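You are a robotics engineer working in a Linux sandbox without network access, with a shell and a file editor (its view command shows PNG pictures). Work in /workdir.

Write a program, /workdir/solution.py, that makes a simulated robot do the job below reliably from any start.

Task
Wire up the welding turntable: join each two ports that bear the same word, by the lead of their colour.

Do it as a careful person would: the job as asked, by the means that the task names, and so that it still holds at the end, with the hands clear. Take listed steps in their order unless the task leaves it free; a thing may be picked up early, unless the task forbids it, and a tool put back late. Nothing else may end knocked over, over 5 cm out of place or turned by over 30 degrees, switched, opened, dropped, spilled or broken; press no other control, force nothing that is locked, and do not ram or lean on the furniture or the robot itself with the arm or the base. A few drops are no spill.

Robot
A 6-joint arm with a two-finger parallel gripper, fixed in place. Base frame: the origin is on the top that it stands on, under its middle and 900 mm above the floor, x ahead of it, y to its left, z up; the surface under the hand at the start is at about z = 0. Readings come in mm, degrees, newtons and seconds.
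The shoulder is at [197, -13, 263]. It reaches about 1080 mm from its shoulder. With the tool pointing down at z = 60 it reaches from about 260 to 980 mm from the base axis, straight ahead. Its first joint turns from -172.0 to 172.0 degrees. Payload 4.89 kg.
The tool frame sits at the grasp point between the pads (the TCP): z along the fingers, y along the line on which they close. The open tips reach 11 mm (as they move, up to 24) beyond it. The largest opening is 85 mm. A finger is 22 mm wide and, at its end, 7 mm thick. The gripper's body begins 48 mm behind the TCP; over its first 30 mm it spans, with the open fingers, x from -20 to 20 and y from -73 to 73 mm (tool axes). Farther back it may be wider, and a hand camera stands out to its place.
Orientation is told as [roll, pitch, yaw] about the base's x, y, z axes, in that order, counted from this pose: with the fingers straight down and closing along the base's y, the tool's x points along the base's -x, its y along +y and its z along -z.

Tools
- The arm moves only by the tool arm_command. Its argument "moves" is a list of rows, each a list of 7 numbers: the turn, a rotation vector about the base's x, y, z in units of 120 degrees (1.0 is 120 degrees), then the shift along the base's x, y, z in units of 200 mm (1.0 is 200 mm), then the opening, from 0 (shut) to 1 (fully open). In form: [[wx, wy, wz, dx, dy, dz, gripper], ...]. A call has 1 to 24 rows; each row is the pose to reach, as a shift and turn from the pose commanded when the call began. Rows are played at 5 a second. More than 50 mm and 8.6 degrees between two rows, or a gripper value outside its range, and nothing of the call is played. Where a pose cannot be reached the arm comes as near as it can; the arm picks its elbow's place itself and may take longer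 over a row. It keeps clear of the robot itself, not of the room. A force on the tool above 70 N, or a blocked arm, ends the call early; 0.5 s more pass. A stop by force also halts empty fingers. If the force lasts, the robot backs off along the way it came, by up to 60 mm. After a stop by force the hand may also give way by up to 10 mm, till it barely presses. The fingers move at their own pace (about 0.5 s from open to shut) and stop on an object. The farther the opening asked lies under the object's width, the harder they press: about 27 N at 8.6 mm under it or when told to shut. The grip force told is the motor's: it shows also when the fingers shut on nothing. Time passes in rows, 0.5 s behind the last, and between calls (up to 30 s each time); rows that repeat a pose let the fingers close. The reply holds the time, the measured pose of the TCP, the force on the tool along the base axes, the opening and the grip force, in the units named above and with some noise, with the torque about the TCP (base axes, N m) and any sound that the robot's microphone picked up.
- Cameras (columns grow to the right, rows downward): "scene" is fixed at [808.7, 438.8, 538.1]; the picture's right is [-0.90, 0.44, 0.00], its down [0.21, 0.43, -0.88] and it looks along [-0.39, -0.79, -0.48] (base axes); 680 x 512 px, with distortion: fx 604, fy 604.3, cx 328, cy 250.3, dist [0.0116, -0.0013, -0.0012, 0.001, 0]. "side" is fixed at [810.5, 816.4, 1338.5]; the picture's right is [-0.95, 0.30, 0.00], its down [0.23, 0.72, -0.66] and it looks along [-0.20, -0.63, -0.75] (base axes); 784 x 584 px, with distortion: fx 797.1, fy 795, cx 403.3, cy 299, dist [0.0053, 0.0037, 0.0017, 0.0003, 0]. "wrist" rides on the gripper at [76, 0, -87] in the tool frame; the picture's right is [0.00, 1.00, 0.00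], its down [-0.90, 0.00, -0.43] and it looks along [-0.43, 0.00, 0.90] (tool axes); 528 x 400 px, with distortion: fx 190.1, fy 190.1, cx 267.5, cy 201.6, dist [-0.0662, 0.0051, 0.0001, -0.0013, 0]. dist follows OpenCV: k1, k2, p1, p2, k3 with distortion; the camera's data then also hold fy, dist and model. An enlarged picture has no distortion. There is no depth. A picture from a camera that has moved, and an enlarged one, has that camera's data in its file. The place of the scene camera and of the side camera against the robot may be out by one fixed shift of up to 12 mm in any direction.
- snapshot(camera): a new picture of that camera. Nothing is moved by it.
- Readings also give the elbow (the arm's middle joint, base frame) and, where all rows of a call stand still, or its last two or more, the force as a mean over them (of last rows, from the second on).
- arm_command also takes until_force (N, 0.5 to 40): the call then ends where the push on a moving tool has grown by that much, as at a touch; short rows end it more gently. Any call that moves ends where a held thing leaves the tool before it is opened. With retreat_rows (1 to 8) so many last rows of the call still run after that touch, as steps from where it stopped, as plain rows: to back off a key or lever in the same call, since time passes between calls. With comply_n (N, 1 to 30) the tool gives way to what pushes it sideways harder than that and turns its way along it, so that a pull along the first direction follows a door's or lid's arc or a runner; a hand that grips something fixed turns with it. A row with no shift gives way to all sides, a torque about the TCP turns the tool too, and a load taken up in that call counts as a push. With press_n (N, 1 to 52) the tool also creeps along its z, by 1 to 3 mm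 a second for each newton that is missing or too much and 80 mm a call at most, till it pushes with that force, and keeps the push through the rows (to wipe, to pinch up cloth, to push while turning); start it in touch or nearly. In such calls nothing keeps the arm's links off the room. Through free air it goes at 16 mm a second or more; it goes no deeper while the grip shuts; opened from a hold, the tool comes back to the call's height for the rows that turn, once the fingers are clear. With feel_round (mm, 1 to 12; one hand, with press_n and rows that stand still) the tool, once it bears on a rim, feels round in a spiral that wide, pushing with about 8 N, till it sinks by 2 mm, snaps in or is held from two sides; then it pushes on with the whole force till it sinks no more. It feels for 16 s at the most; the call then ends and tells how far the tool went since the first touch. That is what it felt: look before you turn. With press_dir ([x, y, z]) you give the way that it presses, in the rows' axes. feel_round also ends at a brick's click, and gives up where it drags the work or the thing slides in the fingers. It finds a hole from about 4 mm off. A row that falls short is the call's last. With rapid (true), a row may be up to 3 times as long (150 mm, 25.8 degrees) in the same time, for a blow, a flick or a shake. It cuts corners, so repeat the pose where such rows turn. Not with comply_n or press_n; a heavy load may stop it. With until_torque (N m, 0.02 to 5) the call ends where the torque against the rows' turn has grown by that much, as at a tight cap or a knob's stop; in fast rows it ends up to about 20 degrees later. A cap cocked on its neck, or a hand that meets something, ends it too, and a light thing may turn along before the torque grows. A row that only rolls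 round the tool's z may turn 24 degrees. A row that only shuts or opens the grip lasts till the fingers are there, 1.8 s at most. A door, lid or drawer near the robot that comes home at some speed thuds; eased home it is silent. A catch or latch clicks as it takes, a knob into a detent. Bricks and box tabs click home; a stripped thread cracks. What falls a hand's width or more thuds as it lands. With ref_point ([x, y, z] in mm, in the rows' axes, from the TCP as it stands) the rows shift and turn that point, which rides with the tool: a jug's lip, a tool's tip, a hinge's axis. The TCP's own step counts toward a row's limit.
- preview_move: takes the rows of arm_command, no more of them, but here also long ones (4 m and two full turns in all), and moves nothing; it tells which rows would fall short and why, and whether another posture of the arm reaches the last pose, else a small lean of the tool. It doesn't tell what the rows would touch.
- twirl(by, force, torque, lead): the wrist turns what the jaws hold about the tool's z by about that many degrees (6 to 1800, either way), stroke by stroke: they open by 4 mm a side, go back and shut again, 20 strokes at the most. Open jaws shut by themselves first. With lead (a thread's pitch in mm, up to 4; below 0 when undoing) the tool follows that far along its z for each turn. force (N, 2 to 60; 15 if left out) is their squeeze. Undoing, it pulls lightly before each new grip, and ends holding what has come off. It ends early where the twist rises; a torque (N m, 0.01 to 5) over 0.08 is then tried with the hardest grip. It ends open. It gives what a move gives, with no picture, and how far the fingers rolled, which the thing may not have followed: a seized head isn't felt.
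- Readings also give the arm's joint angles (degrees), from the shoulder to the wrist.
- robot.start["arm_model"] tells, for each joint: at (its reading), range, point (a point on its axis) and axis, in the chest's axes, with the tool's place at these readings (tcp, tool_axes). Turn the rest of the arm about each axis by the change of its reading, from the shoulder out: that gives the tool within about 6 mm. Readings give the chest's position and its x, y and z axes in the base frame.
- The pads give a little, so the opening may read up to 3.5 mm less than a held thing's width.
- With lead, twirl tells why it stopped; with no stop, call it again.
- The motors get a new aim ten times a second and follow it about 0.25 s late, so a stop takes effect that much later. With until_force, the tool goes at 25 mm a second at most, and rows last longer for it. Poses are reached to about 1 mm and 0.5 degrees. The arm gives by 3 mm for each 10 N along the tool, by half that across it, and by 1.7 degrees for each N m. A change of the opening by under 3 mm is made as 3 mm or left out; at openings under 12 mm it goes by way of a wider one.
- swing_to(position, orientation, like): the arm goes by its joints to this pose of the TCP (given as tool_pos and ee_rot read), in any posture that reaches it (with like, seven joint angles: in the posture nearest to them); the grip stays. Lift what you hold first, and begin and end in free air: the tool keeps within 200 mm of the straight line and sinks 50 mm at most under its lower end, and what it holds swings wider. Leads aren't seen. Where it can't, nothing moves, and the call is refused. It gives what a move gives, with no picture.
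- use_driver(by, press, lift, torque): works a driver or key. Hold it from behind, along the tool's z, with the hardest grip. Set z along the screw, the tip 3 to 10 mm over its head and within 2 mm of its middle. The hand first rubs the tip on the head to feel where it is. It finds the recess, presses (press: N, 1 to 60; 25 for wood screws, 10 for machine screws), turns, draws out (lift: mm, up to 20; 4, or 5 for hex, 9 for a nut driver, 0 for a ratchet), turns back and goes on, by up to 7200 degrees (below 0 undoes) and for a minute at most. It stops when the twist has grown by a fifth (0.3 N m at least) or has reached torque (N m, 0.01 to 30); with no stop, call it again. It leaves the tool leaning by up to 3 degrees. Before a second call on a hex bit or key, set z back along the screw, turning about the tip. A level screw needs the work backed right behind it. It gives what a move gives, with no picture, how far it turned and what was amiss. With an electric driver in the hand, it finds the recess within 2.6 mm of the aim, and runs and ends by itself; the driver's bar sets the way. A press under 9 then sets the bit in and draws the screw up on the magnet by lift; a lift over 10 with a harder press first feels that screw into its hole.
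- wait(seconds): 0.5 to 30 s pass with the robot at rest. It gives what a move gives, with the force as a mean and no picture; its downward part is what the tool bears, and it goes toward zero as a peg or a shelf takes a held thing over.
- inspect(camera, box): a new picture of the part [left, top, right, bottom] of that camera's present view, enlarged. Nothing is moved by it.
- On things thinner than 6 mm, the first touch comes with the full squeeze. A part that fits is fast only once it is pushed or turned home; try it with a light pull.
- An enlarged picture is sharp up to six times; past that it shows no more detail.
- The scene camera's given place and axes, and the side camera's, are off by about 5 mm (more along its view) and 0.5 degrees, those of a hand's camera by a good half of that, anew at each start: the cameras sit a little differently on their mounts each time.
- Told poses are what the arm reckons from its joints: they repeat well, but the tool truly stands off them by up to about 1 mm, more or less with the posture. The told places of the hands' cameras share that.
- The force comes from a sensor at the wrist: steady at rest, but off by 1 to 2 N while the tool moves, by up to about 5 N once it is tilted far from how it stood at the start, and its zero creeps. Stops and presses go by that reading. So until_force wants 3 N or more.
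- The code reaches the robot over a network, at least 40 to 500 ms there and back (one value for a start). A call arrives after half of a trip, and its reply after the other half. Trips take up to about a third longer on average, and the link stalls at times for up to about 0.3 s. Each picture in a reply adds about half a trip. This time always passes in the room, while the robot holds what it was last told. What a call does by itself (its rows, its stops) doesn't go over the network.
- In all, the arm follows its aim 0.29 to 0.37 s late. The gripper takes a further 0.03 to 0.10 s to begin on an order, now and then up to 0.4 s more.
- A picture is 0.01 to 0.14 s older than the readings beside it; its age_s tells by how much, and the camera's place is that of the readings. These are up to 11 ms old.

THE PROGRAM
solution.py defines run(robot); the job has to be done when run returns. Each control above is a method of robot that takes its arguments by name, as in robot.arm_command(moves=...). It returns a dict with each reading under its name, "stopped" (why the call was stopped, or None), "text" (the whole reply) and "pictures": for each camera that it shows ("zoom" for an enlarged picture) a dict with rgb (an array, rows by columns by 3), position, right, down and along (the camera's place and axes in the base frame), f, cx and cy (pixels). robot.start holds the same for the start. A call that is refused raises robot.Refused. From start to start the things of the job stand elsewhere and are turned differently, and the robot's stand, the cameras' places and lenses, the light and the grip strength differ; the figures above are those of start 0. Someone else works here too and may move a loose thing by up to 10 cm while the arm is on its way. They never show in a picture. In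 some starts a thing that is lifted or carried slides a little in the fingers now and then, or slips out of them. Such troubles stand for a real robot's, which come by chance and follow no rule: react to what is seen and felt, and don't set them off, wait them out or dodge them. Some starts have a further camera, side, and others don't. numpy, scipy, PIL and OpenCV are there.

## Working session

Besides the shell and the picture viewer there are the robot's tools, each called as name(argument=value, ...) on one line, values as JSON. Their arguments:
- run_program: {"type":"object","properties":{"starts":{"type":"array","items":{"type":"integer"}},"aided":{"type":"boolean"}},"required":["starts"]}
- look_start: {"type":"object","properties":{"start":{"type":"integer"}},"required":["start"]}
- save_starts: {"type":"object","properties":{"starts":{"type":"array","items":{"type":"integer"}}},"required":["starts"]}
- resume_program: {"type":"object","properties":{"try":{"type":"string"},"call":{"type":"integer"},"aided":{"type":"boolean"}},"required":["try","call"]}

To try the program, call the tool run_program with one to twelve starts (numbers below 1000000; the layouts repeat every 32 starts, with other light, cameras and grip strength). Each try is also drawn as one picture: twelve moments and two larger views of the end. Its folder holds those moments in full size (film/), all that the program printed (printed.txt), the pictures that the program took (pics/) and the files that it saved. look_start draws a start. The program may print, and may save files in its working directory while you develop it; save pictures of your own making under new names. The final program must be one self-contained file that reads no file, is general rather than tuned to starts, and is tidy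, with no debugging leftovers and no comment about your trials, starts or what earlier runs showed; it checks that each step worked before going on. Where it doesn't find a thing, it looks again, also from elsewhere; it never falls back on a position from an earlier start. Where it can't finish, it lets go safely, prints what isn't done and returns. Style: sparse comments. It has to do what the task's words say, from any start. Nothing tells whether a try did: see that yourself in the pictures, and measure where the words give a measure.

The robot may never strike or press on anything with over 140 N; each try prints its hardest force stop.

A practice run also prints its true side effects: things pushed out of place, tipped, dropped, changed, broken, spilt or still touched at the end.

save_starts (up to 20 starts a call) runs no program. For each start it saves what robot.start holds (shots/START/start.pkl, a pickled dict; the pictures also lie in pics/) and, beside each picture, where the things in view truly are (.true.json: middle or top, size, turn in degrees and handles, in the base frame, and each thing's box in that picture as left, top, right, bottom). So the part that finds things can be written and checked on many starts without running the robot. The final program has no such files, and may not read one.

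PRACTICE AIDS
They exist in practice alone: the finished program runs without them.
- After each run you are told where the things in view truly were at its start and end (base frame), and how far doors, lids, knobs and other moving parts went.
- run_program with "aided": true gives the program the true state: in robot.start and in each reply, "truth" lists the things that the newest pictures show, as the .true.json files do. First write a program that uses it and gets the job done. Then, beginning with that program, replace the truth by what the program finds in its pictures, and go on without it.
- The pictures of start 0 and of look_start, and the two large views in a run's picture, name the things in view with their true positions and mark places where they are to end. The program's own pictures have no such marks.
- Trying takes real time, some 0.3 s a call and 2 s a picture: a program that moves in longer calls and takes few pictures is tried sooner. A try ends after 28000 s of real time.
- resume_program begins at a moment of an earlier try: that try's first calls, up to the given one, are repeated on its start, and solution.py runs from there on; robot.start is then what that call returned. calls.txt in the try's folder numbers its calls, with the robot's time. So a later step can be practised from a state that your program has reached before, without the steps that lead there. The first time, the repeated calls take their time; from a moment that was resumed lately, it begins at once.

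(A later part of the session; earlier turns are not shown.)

View /workdir/runs/034_start1053/film.png

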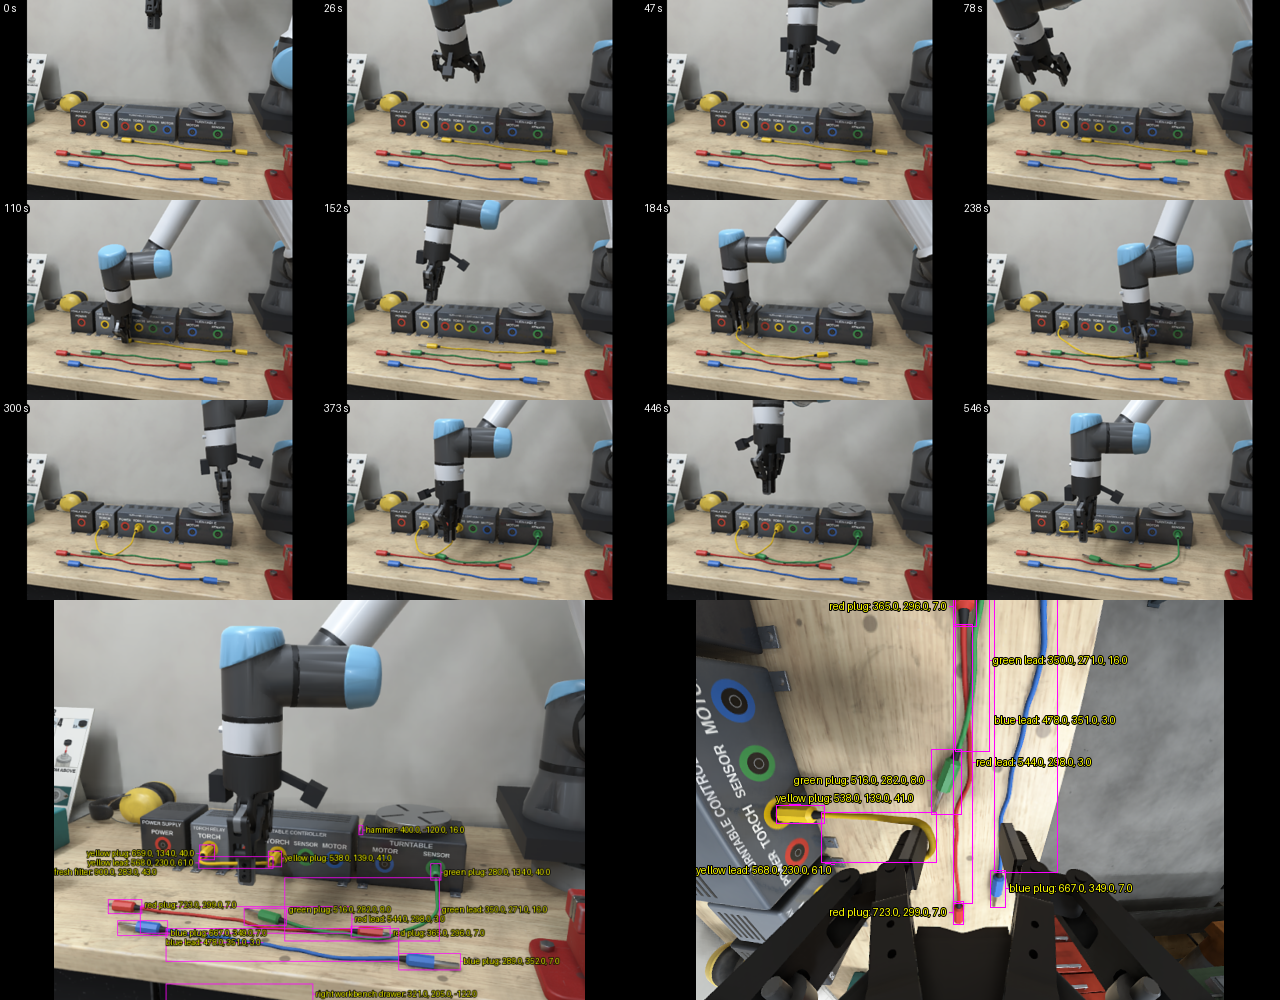

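```bash
cd /workdir; cat src/f_handling.py
```

```text
# Handling one plug

CARRY_HEIGHT = 78.0
SKIM_HEIGHT = 26.0


class Handling(Bench):

    def __init__(self, robot):
        super().__init__(robot)
        self.survey, self.unsure = None, set()
        self.used_spots = {key: [] for key in product(COLOURS, (0, 1))}

    def measure_lying(self, colour, guess):
        view = self.zoom(apply(guess, lattice((-58, 18), (-32, 32), (0, 12))))
        sight = self.survey.nearest_view(guess[:3, 3]).eye - guess[:3, 3]
        guesses = [(shifted(guess, sight * rise / sight[2]), 4) for rise in (0, 5, 11, 18, 26)]
        plug, share = best_fit(view, colour, guesses, (4, 4, 2, 12, 5, 8), 0.65)
        trace("lying", show(plug), round(share, 2), "guess", show(guess))  # DEBUG
        if share < 0.35:
            return None
        self.survey.views.append(view)
        return shifted(plug, Z * max(0, FLAT - middle_of(plug)[2]))

    def measure_held(self, colour, held):
        """The plug's pose in the tool frame, or None where it is not held."""
        if not 10 < self.arm.width < 18:
            return None
        view = self.zoom(apply(self.arm.tool @ held, lattice((-44, 8), (-14, 14), (-9, 11))))
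        tool = inv(self.arm.frame) @ view.told @ inv(self.camera)
        slips = ((0, 0), (5, 0), (-5, 0), (0, 12), (0, -12), (10, 0), (-10, 0), (0, 25), (0, -25))
        guesses = [(tool @ held, 1.5)]
        guesses += [(tool @ held @ nudge([slide, 0, 0, 0, pitch, 0]), 4) for slide, pitch in slips]
        plug, share = best_fit(view, colour, guesses, (4, 1, 2, 8, 6, 1.5), 0.72, tool)
        trace("held", show(inv(tool @ held) @ plug), round(share, 2))  # DEBUG
        if share < 0.45:
            return None
        plug = inv(tool) @ plug
        side = unit(np.cross(held[:3, 2], plug[:3, 0]))
        return pose(plug[:3, 3], np.array([plug[:3, 0], side, np.cross(plug[:3, 0], side)]).T)

    def measure_seat(self, colour, end):
        """How far a plug stands off its port and how it leans, from close by, or None."""
        home = at_port(self.ports[colour][end])
        self.arm.move(self.viewpoint((25, home[1, 3], 210), 180), rest=1)
        view = self.zoom(apply(home, lattice((-50, 5), (-14, 14), (-9, 11))))
        guesses = [(home @ pose(-gap * X), 2.5) for gap in (0, 3, self.survey.gaps[colour, end])]
        plug, share = best_fit(view, colour, guesses, (2, 1.5, 0.7, 12, 2, 4), 0.7)
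        trace("seat", colour, end, show(inv(home) @ plug), round(share, 2))  # DEBUG
        if share < 0.45:
            return None
        return middle_of(plug)[0] - BODY / 2, abs(wrap(heading(plug) - 180))

    def go_down(self, grasp, tries):
        """Lowers the open fingers. One that lands on a lead steps off it for the next try.

        Returns how far they stay short, or None where they met something higher than a lead.
        """
        arm, tool, sweep = self.arm, grasp.tool, grasp.sweep
        over = Z * max(0, OVER_LEADS - lowest(tool, grasp.opening))
        zero = arm.torque
        for _ in range(tries):
            if sweep:
                arm.move(shifted(tool, over), until_force=6)
                if arm.tool[2, 3] > tool[2, 3] + over[2] + 2:
                    return None
                tool = shifted(tool, sweep * across(tool))
                arm.move(shifted(tool, over), until_force=8)
            arm.move(tool, rest=1, until_force=6)
            short = arm.tool[2, 3] - tool[2, 3]
            if short < 2:
                return 0
            if short > over[2] + 2:
                return None
            sweep = -SWEEP * np.sign((arm.torque - zero) @ np.cross(across(tool), Z))
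            trace("blocked", round(short, 1), (arm.torque - zero).round(3), sweep * across(tool).round(1))  # DEBUG
        return short

    def close_on(self, grasp):
        """Shuts the fingers, and lets go again of what has the wrong width."""
        self.arm.grip(0)
        if grasp.widths[0] < self.arm.width < grasp.widths[1]:
            return True
        self.let_go()
        return False

    def take(self, grasp):
        """Returns the grasp that the fingers have on the plug, or None."""
        arm = self.arm
        arm.opening = grasp.opening
        above = shifted(grasp.tool, 75 * Z)
        if abs(arm.swing(arm.aim, above)) > 30:
            arrived = arm.travel(above)
        else:
            arrived = arm.move(above, rest=1, until_force=10)
        short = self.go_down(grasp, 2) if arrived else None
        if short is None:
            return None
        if short:
            # A shallow hold is enough to move the plug to a better place.
            arm.move(shifted(arm.aim, 0.7 * Z), pace=3)
            tool = shifted(grasp.tool, (short + 0.7) * Z)
            held = inv(tool) @ grasp.tool @ grasp.held
            grasp = replace(grasp, tool=tool, held=held, inserts=False)
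        return grasp if self.close_on(grasp) else None

    def back_out(self, colour, grasp):
        """Draws the pin from under a lead that lies across it."""
        arm = self.arm
        low = shifted(arm.aim, (grasp.tool[2, 3] + OVER_LEADS + 2 - arm.aim[2, 3]) * Z)
        back = -(PIN[colour] + 12) * levelled(low @ grasp.held)[:3, 0]
        trace("back out", back.round())  # DEBUG
        arm.move(low, shifted(low, back), until_force=6)

    def lift(self, held, height=CARRY_HEIGHT):
        arm = self.arm
        return arm.move(raised(arm.aim @ held, height) @ inv(held), rest=1, until_force=6)

    def let_go(self):
        self.arm.grip(26)
        self.arm.withdraw()

    def carry(self, plug, held):
        """Away from the panel first, and only then round."""
        arm = self.arm
        away = shifted(arm.aim, X * max(0, 85 - middle_of(arm.aim @ held)[0]))
        return arm.move(away, plug @ inv(held), rest=1, until_force=6)

    def anchor(self, colour, end):
        """Where the cord leaves its other plug, if that is in its port."""
        if self.survey.gaps[colour, 1 - end] is None:
            return None
        return self.ports[colour][1 - end] + TAIL * X

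    def would_hook(self, colour, end, plug):
        """Whether the cord runs under a loop and the plug would be carried back over one."""
        survey = self.survey
        way = np.linspace(middle_of(plug), self.ports[colour][end] + TAIL * X, 40)
        return (survey.in_loop(survey.leads[colour]).sum() > 60 and survey.in_loop(way).any()
                and not survey.in_loop(way[0]))

    def go_round_loops(self, colour, end, held):
        """Draws the cord out from under the loops, low and round their front."""
        arm, survey, anchor = self.arm, self.survey, self.anchor(colour, end)
        now, port = arm.aim @ held, self.ports[colour][end]
        tail, middle = apply(now, -TAIL * X), middle_of(now)
        swept = np.abs(GRID[0, :, 1] - (tail[1] + port[1]) / 2) < abs(tail[1] - port[1]) / 2 + 60
        front = max(tail[0], GRID[(survey.loops[:, swept] < 40).any(1), 0, 0].max(initial=0))
        path = []
        for x in np.linspace(tail[0], front, 5)[1:]:
            y = tail[1]
            if anchor is not None:
                length = max(CORD - 45, norm((tail - anchor)[:2]))
                room = np.sqrt(max(0, length ** 2 - (x - anchor[0]) ** 2))
                y = np.clip(y, anchor[1] - room, anchor[1] + room)
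            path.append(shifted(arm.aim, (x - tail[0], y - tail[1], 0)))
        path.append(shifted(arm.aim, (front - tail[0], port[1] - middle[1], 0)))
        trace("round", tail.round(), front, port[1].round())  # DEBUG
        return arm.move(*path, until_force=6)

    def shove_risk(self, colour, plug, way):
        """A cord that is pushed can shove its other plug to the edge or into the clutter."""
        middles = [middle_of(other) for other in self.survey.loose[colour]]
        if len(middles) < 2:
            return 0
        other = max(middles, key=lambda middle: norm(middle - plug[:3, 3]))
        ahead = unit((other - self.arm.aim[:3, 3]) * (1, 1, 0))
        after, before = (max(0, abs(y) - 300) + 3 * max(0, x + 50 - self.survey.edge)
                         for x, y, _ in (other + max(0, way @ ahead) * ahead, other))
        return max(0, after - before)

    def free_spot(self, colour, end, held):
        """A place nearby, clear of things, leads and loops, and within the length of the cord."""
        arm, survey, anchor = self.arm, self.survey, self.anchor(colour, end)
        now, sense = arm.aim @ held, 1 if end else -1
        slack = max(0, norm(held[:3, 3]) - 55)
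        room = np.array([lattice(range(-50, 30, 5), range(-25, 26, 5), [0]) * wide + z * Z
                         for wide, z in product((1, 1.6), (-4.4, 8, 22))])
        hull, spots = hand_hull(26), []
        for x, dy, more in product(range(90, int(survey.edge) - 50, 15), range(-180, 181, 15),
                                   (-15, 0, 15, 30)):
            spot = pose((x, now[1, 3] + dy, FLAT), turn("z", sense * (90 + more)))
            tool = spot @ inv(held)
            if anchor is not None and norm(apply(spot, -TAIL * X) - anchor) > CORD - 50:
                continue
            if (arm.reaches(tool) and abs(arm.swing(arm.aim, tool)) < 150
                    and is_clear(survey.fixed, np.r_[apply(spot, room[3]), apply(tool, hull)])):
                way = (tool - arm.aim)[:3, 3] * (1, 1, 0)
                # A cord that is held far from its plug can only pull it.
                askew = norm(way - min(0, way @ now[:3, 0]) * now[:3, 0])
                looped = (survey.in_loop(apply(spot, room[0]), 10).mean()
                          + survey.in_loop(np.linspace(arm.aim[:3, 3], tool[:3, 3], 20), 5).mean())
                crowded = survey.crowding(apply(spot, room), colour).mean()
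                doubled = 0 if anchor is None else max(0, 110 - sense * (spot[1, 3] - anchor[1]))
                shoved = self.shove_risk(colour, now, way)
                used = sum(norm(spot[:3, 3] - old) < 40 for old in self.used_spots[colour, end])
                cost = 80 * crowded + 25 * looped + 3 * used + doubled / 12 + shoved / 10
                cost += abs(norm(way) - 50) / 60 + askew * slack / 2000 + abs(more) / 100
                spots.append((cost, spot))
        spot = min(spots, key=lambda s: s[0], default=(0, levelled(now)))[1]
        self.used_spots[colour, end].append(spot[:3, 3])
        return shifted(spot, Z * (now[2, 3] - spot[2, 3]))

    def put_down(self, colour, end, held):
        arm = self.arm
        spot = self.free_spot(colour, end, held)
        trace("put down", show(spot))  # DEBUG
        self.carry(spot, held)
        drop = min(lowest(arm.aim, 2 * FLAT) - 0.8, middle_of(arm.aim @ held)[2] - FLAT - 0.3)
        arm.move(shifted(arm.aim, -drop * Z), until_force=6)
        self.let_go()

    def push_home(self, colour, held):
        """Pushes in short steps, giving way sideways. Returns whether the plug snapped in."""
        arm = self.arm
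        home = shifted(arm.aim, -X * (arm.aim @ held)[0, 3])
        slip = np.clip(room_at_panel(held) - 1.5, 1, 8)
        zero, gap, stalls, snapped = arm.force, (arm.aim - home)[0, 3], 0, False
        while stalls < 3 and gap > -slip and not snapped:
            arm.move(shifted(home, (gap - 6.5 - stalls) * X), pace=3, rest=1)
            last, gap = gap, (arm.tool - home)[0, 3]
            snapped = any(sound in arm.reply["text"] for sound in ("snap", "click"))
            stalls = stalls + 1 if last - gap < 0.7 else 0
            if gap < PIN[colour] - 2:
                home = shifted(home, 0.12 * (arm.force - zero) * (0, 1, 1))
        if snapped:
            arm.move(shifted(home, (gap - 5) * X), pace=3, rest=1)
        arm.move(shifted(arm.aim, X * (arm.tool - arm.aim)[0, 3]), pace=3)
        trace("pushed", colour, snapped, round(gap, 1))  # DEBUG
        return snapped

    def insert(self, colour, end, held):
        """Returns whether the plug was left in its port."""
        arm, port = self.arm, self.ports[colour][end]
        before = port + (PIN[colour] + 18) * X
        over = at_port(before + (CARRY_HEIGHT - port[2]) * Z, 20)
        if self.lift(held) and self.carry(over, held):
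            for offset in ((0, 0), (0, 1.5), (0, -1.5), (1.5, 0), (-1.5, 0)):
                arm.move(at_port(before, 8) @ inv(held), rest=1, until_force=10)
                found = self.measure_held(colour, held)
                if found is None or not can_fit(arm, found, port, 0):
                    break
                held, target = found, port + (0, *offset)
                approach = [at_port(target, PIN[colour] + gap) @ inv(held) for gap in (10, 3)]
                if not arm.move(*approach, rest=2, until_force=10):
                    continue
                if not self.push_home(colour, held):
                    self.unsure.add((colour, end))
                    found = self.measure_held(colour, held)
                    held = held if found is None else found
                    if (arm.tool @ held)[0, 3] > PIN[colour] / 2:
                        back = X * (before - (arm.aim @ held)[:3, 3])
                        arm.move(shifted(arm.aim, back), pace=5, until_force=30)
                        continue
                self.let_go()
                return True
        self.set_aside(colour, end, held)
        return False

    def take_in_port(self, colour, end, back):
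        """Grips a plug in its port that far behind its front. Returns how it is held, or None."""
        arm, port = self.arm, self.ports[colour][end]
        gap = max(0, self.survey.gaps[colour, end])
        grips = [grip_pose(cable_side, lean, back, 7)
                 for lean, cable_side in product((0, 12, 24), (True, False))]
        grip = next((g for g in grips if can_fit(arm, inv(g), port)), grips[-1])
        arm.opening = 22
        if arm.travel(drooping(colour, port, gap) @ grip):
            arm.grip(0)
            if 5 < arm.width < 17:
                arm.move(at_port(port, gap) @ grip, pace=3, rest=1)
                return inv(grip)
        return None

    def pull_out(self, colour, end, held):
        if self.arm.move(shifted(self.arm.aim, (PIN[colour] + 15) * X), pace=5, until_force=30):
            self.set_aside(colour, end, held)
        else:
            self.let_go()

    def press_home(self, colour, end):
        """Takes a plug that is part way in by its collar, so that it cannot slip, and pushes."""
        trace("== press", colour, end, self.survey.gaps[colour, end])  # DEBUG
        held = self.take_in_port(colour, end, NECK + 12.5)
        if (held is None or self.push_home(colour, held)
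                or (self.arm.tool @ held)[0, 3] < PIN[colour] / 2):
            self.let_go()
        else:
            self.pull_out(colour, end, held)

    def unplug(self, colour, end):
        """Takes out a plug that will not go home, to begin again."""
        trace("== unplug", colour, end, self.survey.gaps[colour, end])  # DEBUG
        held = self.take_in_port(colour, end, 22)
        if held is None:
            self.let_go()
        else:
            self.pull_out(colour, end, held)

    def set_aside(self, colour, end, held):
        self.lift(held)
        self.put_down(colour, end, held)

    def tug(self, colour, end, grasp):
        """Draws a plug to a free spot by its cord. Returns whether the cord was taken."""
        arm = self.arm
        trace("== tug", colour, end, show(grasp.tool), round(grasp.cost, 1))  # DEBUG
        arm.opening = grasp.opening
        arrived = arm.travel(shifted(grasp.tool, 60 * Z)) and self.go_down(grasp, 1) == 0
        if not arrived or not self.close_on(grasp):
            return False
        hanging = (arm.aim @ grasp.held)[0, 3] > self.survey.edge
        arm.move(shifted(arm.aim, (-25, 0, 80) if hanging else 12 * Z), until_force=6)
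        self.put_down(colour, end, grasp.held)
        return True

    def roll_out(self, plug):
        """Rolls a plug away from the panel under the shut fingers. Returns whether it was tried."""
        arm, middle = self.arm, middle_of(plug)
        path = middle + lattice(range(8, 24, 2), range(-15, 16, 5), [0])
        if not 14 < middle[0] < 42 or (self.survey.heights(plug)[cells(path)] > 12).any():
            return False
        tip = np.array([max(15, middle[0] - 8), middle[1], middle[2] + FLAT + 8])
        for azimuth, lean in ((0, 10), (180, -10), (0, 22), (180, -22)):
            axes = hand(azimuth, lean)
            tool = pose(tip - TIP * axes[:, 2], axes)
            if arm.reaches(tool) and is_clear(self.survey.fixed, apply(tool, hand_hull(0))):
                trace("== roll", show(plug), azimuth, lean)  # DEBUG
                arm.opening = 0
                if arm.travel(tool):
                    arm.move(shifted(tool, -14 * Z), pace=3, until_force=4)
                    run = middle[0] - tip[0] + 10
                    stroke = (2 * run, 0, -run * np.tan(np.radians(abs(lean))))
                    pressed = shifted(arm.aim, -1.5 * Z)
                    arm.move(pressed, shifted(pressed, stroke), pace=3, until_force=10)
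                arm.withdraw()
                return True
        return False

    def draw_out(self, colour, end, plug, attempt):
        """Shifts a plug that cannot be taken where it lies."""
        ways = cord_grasps(self.arm, self.survey, colour, plug)
        handy = ways and ways[0].cost < 6 and attempt % 3 != 1
        if not handy and attempt % 3 < 2 and self.roll_out(plug):
            return
        first = attempt // 2 % max(1, len(ways))
        for grasp in ways[first:first + 2]:
            if self.tug(colour, end, grasp):
                return

    def release(self):
        """Lowers whatever may still be held till it touches, and opens."""
        arm = self.arm
        if arm.opening == 0 and arm.width > 1.5:
            arm.move(shifted(arm.aim, (2 - lowest(arm.aim, arm.width)) * Z), until_force=4)
            self.let_go()
```

```bash
cd /workdir; cat src/d_bench.py src/e_grasp.py src/e_order.py src/g_job.py src/z_debug.py
```

```text
# Finding the ports

class Bench:
    """The arm with its hand camera, and the ports that it has found."""

    def __init__(self, robot):
        self.robot, self.arm = robot, Arm(robot)
        self.mount, self.wood, self.ports = np.eye(4), None, None
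        self.camera = inv(self.arm.tool) @ View(robot.start["pictures"]["wrist"]).told

    def look(self, camera="wrist"):
        picture = self.robot.snapshot(camera=camera)["pictures"][camera]
        mount = self.mount if camera == "wrist" else np.eye(4)
        return View(picture, self.arm.frame, mount, self.wood if camera == "wrist" else None)

    def zoom(self, points):
        """An enlarged picture from the hand that holds these points."""
        lens = View(self.robot.start["pictures"]["wrist"], wood=WOOD)
        lens.told = self.arm.tool @ self.camera
        lens.place(np.eye(4), self.mount)
        pixels, size = lens.project(points), np.array(lens.rgb.shape[1::-1])
        half = np.clip(np.ptp(pixels, axis=0) / 2, size / 12, size / 2)
        middle = np.clip((pixels.min(0) + pixels.max(0)) / 2, half, size - half)
        box = np.r_[middle - half, middle + half].round().astype(int).tolist()
        picture = self.robot.inspect(camera="wrist", box=box)["pictures"]["zoom"]
        return View(picture, self.arm.frame, self.mount, self.wood)

    def viewpoint(self, eye, azimuth, lean=0.0):
        axes = hand(azimuth, lean)
        return pose(eye - axes @ self.camera[:3, 3], axes)

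    def circle_to(self, target):
        """Goes round the robot's own foot, high above the bench."""
        arm = self.arm
        height = max(arm.aim[2, 3], target[2, 3], 330)
        ends = [(arm.frame @ p)[:3, 3] - arm.shoulder for p in (arm.aim, target)]
        bearings = [np.degrees(np.arctan2(end[1], end[0])) for end in ends]
        stops = [raised(arm.aim, height)]
        axes = [p[:3, :3] for p in arm.route(arm.aim, target, 45)]
        for share in (0.25, 0.5, 0.75):
            radius = np.interp(share, (0, 1), [norm(end[:2]) for end in ends])
            place = arm.shoulder + turn("z", np.interp(share, (0, 1), bearings)) @ X * radius
            stop = pose([*apply(inv(arm.frame), place)[:2], height], axes[int(share * len(axes))])
            stops.append(stop)
        return arm.move(*stops, raised(target, height), target, rest=1)

    def views_of_the_room(self):
        pictures = self.robot.start["pictures"]
        fixed = [camera for camera in ("scene", "side") if camera in pictures]
        for camera in (*fixed, "wrist"):
            yield View(pictures[camera])
        for bearing, side in product((0, -35, 35, -70, 70), (110, -110)):
            eye = turn("z", bearing) @ (520, 0, 440)
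            self.circle_to(self.viewpoint(eye, bearing + side, 20))
            for camera in (*fixed, "wrist"):
                yield self.look(camera)

    def find_ports(self):
        arm = self.arm
        for view in self.views_of_the_room():
            frame = panel_frame(view)
            if frame is not None:
                arm.set_frame(frame)
                if self.centre_on_panel() and self.measure_ports():
                    return
                arm.set_frame(np.eye(4))
        raise Unfinished("the ports were not found")

    def centre_on_panel(self):
        for _ in range(3):
            self.circle_to(self.viewpoint((250, 0, 290), 0, 25))
            change = panel_frame(self.look())
            trace("centre", None if change is None else (change[:2, 3].round(1), round(heading(change), 1)))  # DEBUG
            if change is None:
                return False
            self.arm.set_frame(self.arm.frame @ change)
            if norm(change[:3, 3]) < 70:
                return True
        return False

    def measure_ports(self):
        """Views from both sides of the hand also show how its camera is mounted."""
        views, cameras = [], []
        for shift in (0, 35):
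            for x, y, z, azimuth, lean in ((170, -150, 160, 0, 35), (170, 0, 160, 0, 35),
                                           (170, 160, 160, 0, 35), (150, 150, 210, 80, 0),
                                           (130, 130, 210, 180, -35), (130, -130, 210, 180, -35)):
                self.arm.travel(self.viewpoint((x + shift, y, z + shift), azimuth, lean))
                views.append(self.look())
                cameras.append(inv(self.arm.frame @ self.arm.tool) @ views[-1].told)
            self.camera = mean_pose(cameras)
            trace("camera", show(self.camera), np.std(cameras, 0)[:3, 3].round(2))  # DEBUG
            fit = fit_ports(views, self.arm.frame)
            if fit is not None:
                frame, self.mount, self.ports = fit
                self.arm.set_frame(frame)
                top = lattice(range(40, 200, 4), range(-200, 200, 4), [0])
                self.wood = np.median(views[-1].sample(views[-1].project(top)), 0)
                return True
        return False
# Choosing a grasp

OVER_LEADS = 7.0
SWEEP = 13.0
BODY_WIDTHS, PIN_WIDTHS, COLLAR_WIDTHS, CORD_WIDTHS = (12, 16.8), (5, 10), (1.5, 16), (1.5, 10)


def hand_hull(opening):
    """Points on the outside of the gripper and its camera, in the tool frame."""
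    gap = opening / 2
    outline = np.array([(11, gap, TIP), (11, gap + 7, TIP), (11, gap + 7, 18.1), (8, gap + 14, 18),
                        (8, gap + 14, -6), (14, gap + 33, -18), (14, gap + 33, -34),
                        (14, 66, -65), (14, 66, -85)])
    side = np.concatenate([np.linspace(a, b, 4) for a, b in zip(outline, outline[1:])])
    fingers = [side * (x, y, 1) for x in (-1, 0, 1) for y in (-1, 1)]
    palm = lattice((-19.5, 19.5), (-30, -15, 0, 15, 30), (-28, -48, -68))
    wrist = [turn("z", angle) @ (38, 0, -88) for angle in range(0, 360, 30)]
    camera = lattice((-55, 62, 99), (-17, 0, 17), (-84, -128))
    return np.concatenate([*fingers, palm, wrist, camera])


def is_clear(heights, points):
    tops = heights[cells(points)]
    return not ((tops > 0) & (points[:, 2] < tops)).any()


def grip_pose(cable_side, lean, back, depth):
    """The tool in the plug's frame, leaning over the cord, its tips that deep past the axis."""
    axes = hand(180, lean) if cable_side else hand(0, -lean)
    return pose(np.array([-back, 0, -depth]) - TIP * axes[:, 2], axes)


def levelled(plug):
    """The same place and axis, with the plug's y level."""
    across = unit(np.cross(Z, plug[:3, 0]))
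    return pose(plug[:3, 3], np.array([plug[:3, 0], across, np.cross(plug[:3, 0], across)]).T)


def room_at_panel(held):
    """How far the hand stays off the panel with the plug home."""
    hull = apply(at_port(PORT_HEIGHT * Z) @ inv(held), hand_hull(2 * FLAT))
    return hull[hull[:, 2] < BOX_HEIGHT, 0].min()


def can_fit(arm, held, port, margin=1.5):
    return room_at_panel(held) > margin and arm.reaches(at_port(port, -3) @ inv(held))


def can_insert(arm, tool, held, port, end):
    """The hand fits and reaches there, and turns the way that does not wind up the cord."""
    sense = 1 if end else -1
    natural = sense * ((sense * (180 - heading(tool @ held)) + 70) % 360 - 70)
    swing = arm.swing(tool, at_port(port) @ inv(held))
    return can_fit(arm, held, port) and abs(swing - natural) < 90


@dataclass
class Grasp:
    """With a sweep, the fingers first push the plug that far clear of a lead beside it."""
    tool: np.ndarray
    held: np.ndarray
    opening: float
    widths: tuple
    inserts: bool
    cost: float
    sweep: float = 0.0


def across(tool):
    return unit(tool[:3, 1] * (1, 1, 0))


def lowest(tool, opening):
    return apply(tool, hand_hull(opening))[:, 2].min()


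def crowding_cost(survey, colour, tool, opening, sweep=0.0):
    """Grows with the leads in the air that the fingers go down through and sweep."""
    patch = lattice(np.linspace(-12, 12, 7), np.linspace(-1, 1, 19) * (opening / 2 + 8), [TIP])
    columns = apply(tool, patch) * (1, 1, 0) + np.outer((3, 15, 30), Z)[:, None]
    low, *high = survey.crowding(columns, colour).mean(1)
    if sweep:
        low = survey.crowding(columns[:1] + sweep * across(tool), colour).mean() + low / 10
    return (10 if lowest(tool, opening) > OVER_LEADS - 1 else 60) * low + 15 * max(high)


def grasp_styles(colour):
    """Opening, the tips' least height and a price, with holds: lean, place and a price."""
    body = ((8, 18, 0.0), (0, 21, 0.3), (21, 14.5, 0.2), (26, 14.5, 0.7), (0, 15, 0.0),
            (0, 7, 0.8), (0, 27, 0.8), (-15, 15, 0.5))
    pin = ((0, -16, 0.0), (0, -24, 0.2), (0, -31, 0.6))
    styles = [(29, 0.8, 0.0, body), (23, 0.5, 0.4, body), (20, 0.3, 1.2, body),
              (23, 6.2, 2.0, body)]
    if PIN[colour] > 20:
        # Plugs that lie side by side leave room for a finger only between their pins.
        styles += [(15, 0.8, 3.2, pin), (15, 5.3, 3.3, pin), (10.5, 5.3, 3.8, pin)]
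    return styles


def grasps(arm, survey, heights, colour, plug, end):
    """The ways to take this plug, best first."""
    plug, found = levelled(plug), []
    port = survey.ports[colour][end]
    for opening, floor, price, holds in grasp_styles(colour):
        hull = hand_hull(opening)
        for cable_side, (lean, back, extra), roll in product(
                (True, False), holds, (0, -7, 7, -12, 12, -16, 16, -20, 20)):
            rolled = plug @ nudge([0, 0, 0, roll, 0, 0])
            room = lowest(rolled @ grip_pose(cable_side, lean, back, 0), opening) - floor
            depth = min(6.0, room / np.cos(np.radians(roll)))
            grip = grip_pose(cable_side, lean, back, depth)
            tool = rolled @ grip
            if depth < 0.8 or not is_clear(heights, apply(tool, hull)) or not arm.may_reach(tool):
                continue
            widths = BODY_WIDTHS if back > 0 else PIN_WIDTHS
            inserts = depth > 1.5 and 0 < back < 25 and can_insert(arm, tool, inv(grip), port, end)
            cost = price + extra + abs(roll) / 25 + max(0, 3 - depth) / 2 + 3 * (not inserts)
            for sweep in (0, -SWEEP, SWEEP) if floor == 0.5 and roll == 0 else (0,):
                if is_clear(heights, apply(tool, hull) + sweep * across(tool)):
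                    more = crowding_cost(survey, colour, tool, opening, sweep) + 0.5 * bool(sweep)
                    way = Grasp(tool, inv(grip), opening, widths, inserts, cost + more, sweep)
                    found.append(way)
    return sorted(found, key=lambda grasp: grasp.cost)


def cord_grasps(arm, survey, colour, plug):
    """The ways to take this plug by its collar or by the cord in line with it, best first."""
    plug, heights, hull = levelled(plug), survey.heights(plug), hand_hull(17)
    collar, found = plug @ pose(-(NECK + 13) * X), []
    for cord in (collar, *survey.cord_poses(colour)):
        offset = inv(plug) @ cord
        astray = abs(offset[0, 3] + TAIL) / 25 + abs(offset[1, 3]) / 12 + 2 * abs(offset[1, 0])
        astray += 10 * survey.in_loop(cord[:3, 3], 12)
        if astray > 20 or cord[0, 3] > survey.edge - 10:
            continue
        ways, widths = [], COLLAR_WIDTHS if cord is collar else CORD_WIDTHS
        for side, lean, roll in product((0, 180), (0, -20, 20), (0, -8, 8)):
            axes = hand(heading(cord) + side, lean, roll)
            tool = pose(cord[:3, 3] * (1, 1, 0) - TIP * axes[:, 2], axes)
            tool = shifted(tool, Z * (0.6 - lowest(tool, 17)))
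            if arm.may_reach(tool) and is_clear(heights, apply(tool, hull)):
                cost = astray + crowding_cost(survey, colour, tool, 17)
                cost += abs(roll) / 8 + abs(lean) / 20
                ways.append(Grasp(tool, inv(tool) @ plug, 17, widths, False, cost))
        found += sorted(ways, key=lambda grasp: grasp.cost)[:1]
    return sorted(found, key=lambda grasp: grasp.cost)
# Choosing the order of the leads

def loop_clearance(ports, point):
    """How far a point lies outside the loop that a lead will make between these ports."""
    radius, centre = (ports[1][1] - ports[0][1]) / 2, (ports[0][1] + ports[1][1]) / 2
    straight = TAIL + (CORD - np.pi * radius) / 2
    return np.hypot(max(0, point[0] - straight), point[1] - centre) - radius


def lead_cost(ports, places, colour, first, finished):
    """The trouble to be expected with a lead that is begun at this end, after the finished ones."""
    pair, sense = ports[colour], -1 if first else 1
    anchor = pair[first] * (1, 1, 0) + (TAIL, 0, FLAT)
    offset = places[colour, 1 - first] - anchor
    trailed = anchor + offset * min(1, CORD / norm(offset))
    # A cord that is pushed instead of pulled throws its other plug about.
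    cost = max(0, 230 - sense * offset[1]) / 5 + max(0, abs(trailed[1]) - 300) / 15
    for place, port in ((places[colour, first], pair[first]), (trailed, pair[1 - first])):
        for other in finished:
            covered = np.interp(loop_clearance(ports[other], place), (-15, 10, 45), (1, 0.7, 0))
            cost += covered * np.interp(place[0], (60, 110, 170), (18, 8, 6))
            way = np.linspace(place, (place[0], port[1], FLAT), 12)
            if min(loop_clearance(ports[other], point) for point in way) < 10:
                cost += np.interp(place[0], (50, 180), (4, 1))
    return cost


def order_regrets(ports, places):
    """For each end of a lead not yet begun: how much worse than the best it is to begin there."""
    fresh = frozenset(c for c in COLOURS if (c, 0) in places and (c, 1) in places)

    @cache
    def begin(colour, first, left):
        rest = left - {colour}
        later = min((begin(c, end, rest) for c in rest for end in (0, 1)), default=0)
        # Other things being equal, inner leads go first.
        lane = (places[colour, 0][0] + places[colour, 1][0]) * len(rest) / 60
        return lead_cost(ports, places, colour, first, set(COLOURS) - left) + lane + later

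    costs = {(colour, end): begin(colour, end, fresh) for colour in fresh for end in (0, 1)}
    return {key: cost - min(costs.values()) for key, cost in costs.items()}
# The job

SEATED = 2.2
EASY, AWKWARD = 5.0, 9.0
STEPS = 60
SIDES = ("left", "right")
FAULTS = (ValueError, IndexError, cv2.error)


class Wiring(Handling):

    def __init__(self, robot):
        super().__init__(robot)
        self.undone = list(product(COLOURS, (0, 1)))
        self.setbacks = {key: [] for key in self.undone}
        self.presses = dict.fromkeys(self.undone, 0)

    def look_over_bench(self):
        """With a second round of views, from elsewhere, if a plug is missing."""
        views = []
        for x, row in ((100, (-230, 0, 190)), (175, (-310, -110, 110, 250))):
            for y in sorted(row, reverse=bool(self.arm.aim[1, 3] > 0)):
                self.arm.travel(self.viewpoint((x, y, 360), 180))
                views.append(self.zoom(lattice((-15, 320), (y - 230, y + 230), [0])))
            self.survey = survey = Survey(views, self.ports)
            if sum(map(len, survey.loose.values())) == list(survey.gaps.values()).count(None):
                break
        self.undone = [key for key, gap in survey.gaps.items() if gap is None or gap > SEATED]
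        if not self.undone:
            self.check_seats()

    def check_seats(self):
        """A pull on a cord can ease a plug out by less than shows from high up."""
        places = {key: self.ports[key[0]][key[1]][1] for key in self.survey.gaps}
        seats = {key: self.measure_seat(*key) for key in sorted(places, key=places.get)}
        self.unsure |= {key for key, seat in seats.items() if seat is None or seat[1] > 4}
        gaps = {key: seat[0] for key, seat in seats.items() if seat is not None}
        line = (0, 0)
        if len(gaps) > 4:
            line = siegelslopes(list(gaps.values()), [places[key] for key in gaps])
        for key, gap in gaps.items():
            gap -= np.clip(np.polyval(line, places[key]), -1.5, 1.0)
            self.survey.gaps[key] = gap
            if gap > 0.6:
                self.unsure.add(key)
            if gap > 1.2:
                self.undone.append(key)

    def open_ends(self):
        """The plug that is to go into each open port, and whether it is in sight."""
        survey = self.survey
        for colour, plugs in survey.loose.items():
            free = survey.free_ends(colour)
            ends = free if len(free) == len(plugs) else [int(heading(p) > 0) for p in plugs]
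            for plug, end in zip(plugs, ends):
                yield (colour, end), (plug, True)
            for end in set(free) - set(ends):
                plug = survey.cord_end(colour)
                if plug is not None:
                    yield (colour, end), (plug, False)

    def tries_at(self, key, plug):
        """How many tugs and how many grasps have left the plug lying where it does now."""
        here = [way for way, place in self.setbacks[key] if norm(middle_of(plug) - place) < 10]
        return here.count("tug"), here.count("grasp")

    def grasp_limit(self, key, plug):
        """How awkward a grasp may be. Where one way has failed, the other gets its turn."""
        (tugs, takes), setbacks = self.tries_at(key, plug), len(self.setbacks[key])
        if abs(tugs - takes) > 1:
            return np.inf if tugs > takes else 0
        fingers = apply(plug, lattice((-28, -8), (-16, 16), [0]))
        if setbacks < 4 and self.survey.in_loop(fingers, 2).any():
            return EASY if tugs > takes else 0
        return (AWKWARD, np.inf, EASY)[setbacks % 3]

    def options(self):
        """For each open port: the cost of serving it next, its plug, and a grasp if one will do."""
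        survey, plugs = self.survey, dict(self.open_ends())
        places = {key: middle_of(plug) for key, (plug, _) in plugs.items()}
        regrets = order_regrets(self.ports, places)
        for (colour, end), (plug, seen) in plugs.items():
            setbacks, limit = len(self.setbacks[colour, end]), self.grasp_limit((colour, end), plug)
            ways = grasps(self.arm, survey, survey.heights(plug), colour, plug, end) if seen else []
            grasp = ways[0] if ways and ways[0].cost < limit else None
            cost = 2 * setbacks + (grasp.cost if grasp else AWKWARD) + 20 * (not seen)
            if (colour, end) in regrets:
                cost = AWKWARD + 4 + regrets[colour, end] + cost / 2
            trace("   option", colour, end, round(cost, 1), grasp and (round(float(grasp.cost), 1), bool(grasp.inserts)), limit)  # DEBUG
            if setbacks < 18:
                yield cost, colour, end, plug, grasp

    def plug_in(self, colour, end, seen, grasp, attempt):
        """Returns whether the plug got into its port."""
        arm, survey = self.arm, self.survey
        trace("== take", colour, end)  # DEBUG
        arm.opening = grasp.opening
        if not arm.travel(shifted(grasp.tool, 75 * Z)):
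            return False
        plug = self.measure_lying(colour, seen)
        ways = [] if plug is None else grasps(arm, survey, survey.heights(seen), colour, plug, end)
        if not ways:
            return False
        grasp = ways[attempt % len(ways)]
        trace("grasp", show(inv(plug) @ grasp.tool), grasp.opening, grasp.inserts, round(grasp.cost, 1), grasp.sweep)  # DEBUG
        hooks = self.would_hook(colour, end, plug)
        grasp = self.take(grasp)
        if grasp is None:
            return False
        if survey.pin_covered(colour, plug):
            self.back_out(colour, grasp)
        if not self.lift(grasp.held, CARRY_HEIGHT if grasp.inserts and not hooks else SKIM_HEIGHT):
            self.back_out(colour, grasp)
            self.put_down(colour, end, grasp.held)
            return False
        held = self.measure_held(colour, grasp.held)
        if (held is not None and grasp.inserts
                and can_insert(arm, arm.aim, held, self.ports[colour][end], end)
                and (not hooks or self.go_round_loops(colour, end, held))):
            return self.insert(colour, end, held)
        self.put_down(colour, end, grasp.held if held is None else held)
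        return False

    def reseat(self, key):
        """Presses a plug home; after two presses in vain, takes it out."""
        self.presses[key] += 1
        self.unsure.discard(key)
        if self.presses[key] % 3 == 0:
            seat = self.measure_seat(*key)
            if seat is None or seat[0] > SEATED:
                self.unplug(*key)
                return
        self.press_home(*key)

    def step(self):
        """Does the next thing. Returns False once nothing is left to try."""
        for key, gap in self.survey.gaps.items():
            allowed = 8 if key in self.undone else 2 if key in self.unsure else 0
            if gap is not None and self.presses[key] < allowed:
                self.reseat(key)
                return True
        options = list(self.options())
        if not options:
            return False
        _, colour, end, plug, grasp = min(options, key=lambda option: option[0])
        setbacks = self.setbacks[colour, end]
        tugs, takes = (count + len(setbacks) // 6 for count in self.tries_at((colour, end), plug))
        if grasp is None:
            self.draw_out(colour, end, plug, tugs)
            setbacks.append(("tug", middle_of(plug)))
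        elif not self.plug_in(colour, end, plug, grasp, takes):
            setbacks.append(("grasp", middle_of(plug)))
        return True

    def wire_up(self):
        self.find_ports()
        faults = 0
        for left in range(STEPS, -1, -1):
            try:
                self.look_over_bench()
                if not left or not self.step():
                    return
            except (self.robot.Refused, *FAULTS) as fault:
                print("A step failed:", fault)
                self.release()
                faults += 1
                if faults == 4:
                    raise Unfinished("too many steps failed") from fault

    def stand_clear(self):
        self.release()
        self.arm.move(raised(self.arm.aim, 250), until_force=10)


def run(robot):
    job = Wiring(robot)
    for stage in (job.wire_up, job.stand_clear):
        try:
            stage()
        except (Unfinished, robot.Refused, *FAULTS) as trouble:
            print("Stopped:", trouble)
    for colour, end in job.undone:
        print(f"Not done: the {SIDES[end]} {colour} port has no plug home in it.")
    print("setbacks", {k[0][0] + str(k[1]): len(v) for k, v in job.setbacks.items() if v}, "presses", sum(job.presses.values()), "gaps", min(job.survey.gaps.values(), key=lambda g: g or 0), max(job.survey.gaps.values(), key=lambda g: g or 0))  # DEBUG
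import pickle as _pickle, time as _time
_T0 = _time.time()
_STD = ('time_s','tool_pos','ee_rot','ft_force','torque','gripper_width','gripper_force','joint angles','elbow','chest position','chest axes',"joints allow a turn about the tool's z of", "mean force")
_LOG = []
def trace(*a):
    _LOG.append(" ".join(str(x) for x in a))
    open("trace.txt", "a").write(_LOG[-1] + "\n")
def trace_move(arm, options):
    r = arm.reply
    extra = [x[:110] for x in r['text'].split('\n') if x.split(':')[0] not in _STD]
    az, tilt = azimuth_and_tilt(arm.aim)
    trace("   t%.0f" % r['time_s'], arm.aim[:3, 3].round(1), "az%.0f" % wrap(az), tilt[:2].round(), "err", (arm.tool - arm.aim)[:3, 3].round(1), "F", arm.force.round(1), "T", arm.torque.round(2), "w", arm.width, "j7 %.0f" % r['joint angles'][-1], options or "", extra or "")
def dump(name, thing):
    _pickle.dump(thing, open(name + ".pkl", "wb"))
def show(T):
    return "%s %s" % (T[:3, 3].round(1), Rotation.from_matrix(T[:3, :3]).as_euler('xyz', degrees=True).round(1))
np.set_printoptions(suppress=True, linewidth=200)
```

```bash
cd /workdir; ls runs/034_start1053; ls runs/034_start1053/film; wc -l runs/034_start1053/trace.txt; cat runs/034_start1053/printed.txt | tail -20; awk '/step 4/,0' runs/034_start1053/trace.txt | cut -c1-220 | head -150
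```

```text
calls.txt
film
film.png
pics
printed.txt
solution.py
trace.txt
00_0s.png
01_26s.png
02_47s.png
03_78s.png
04_110s.png
05_152s.png
06_184s.png
07_238s.png
08_300s.png
09_373s.png
10_446s.png
11_546s.png
316 runs/034_start1053/trace.txt
Stopped: the hand is caught in a lead
Not done: the left red port has no plug home in it.
Not done: the right red port has no plug home in it.
Not done: the left green port has no plug home in it.
Not done: the left blue port has no plug home in it.
Not done: the right blue port has no plug home in it.
setbacks {'y0': 1, 'g0': 2} presses 0 gaps -0.75 0.25
```

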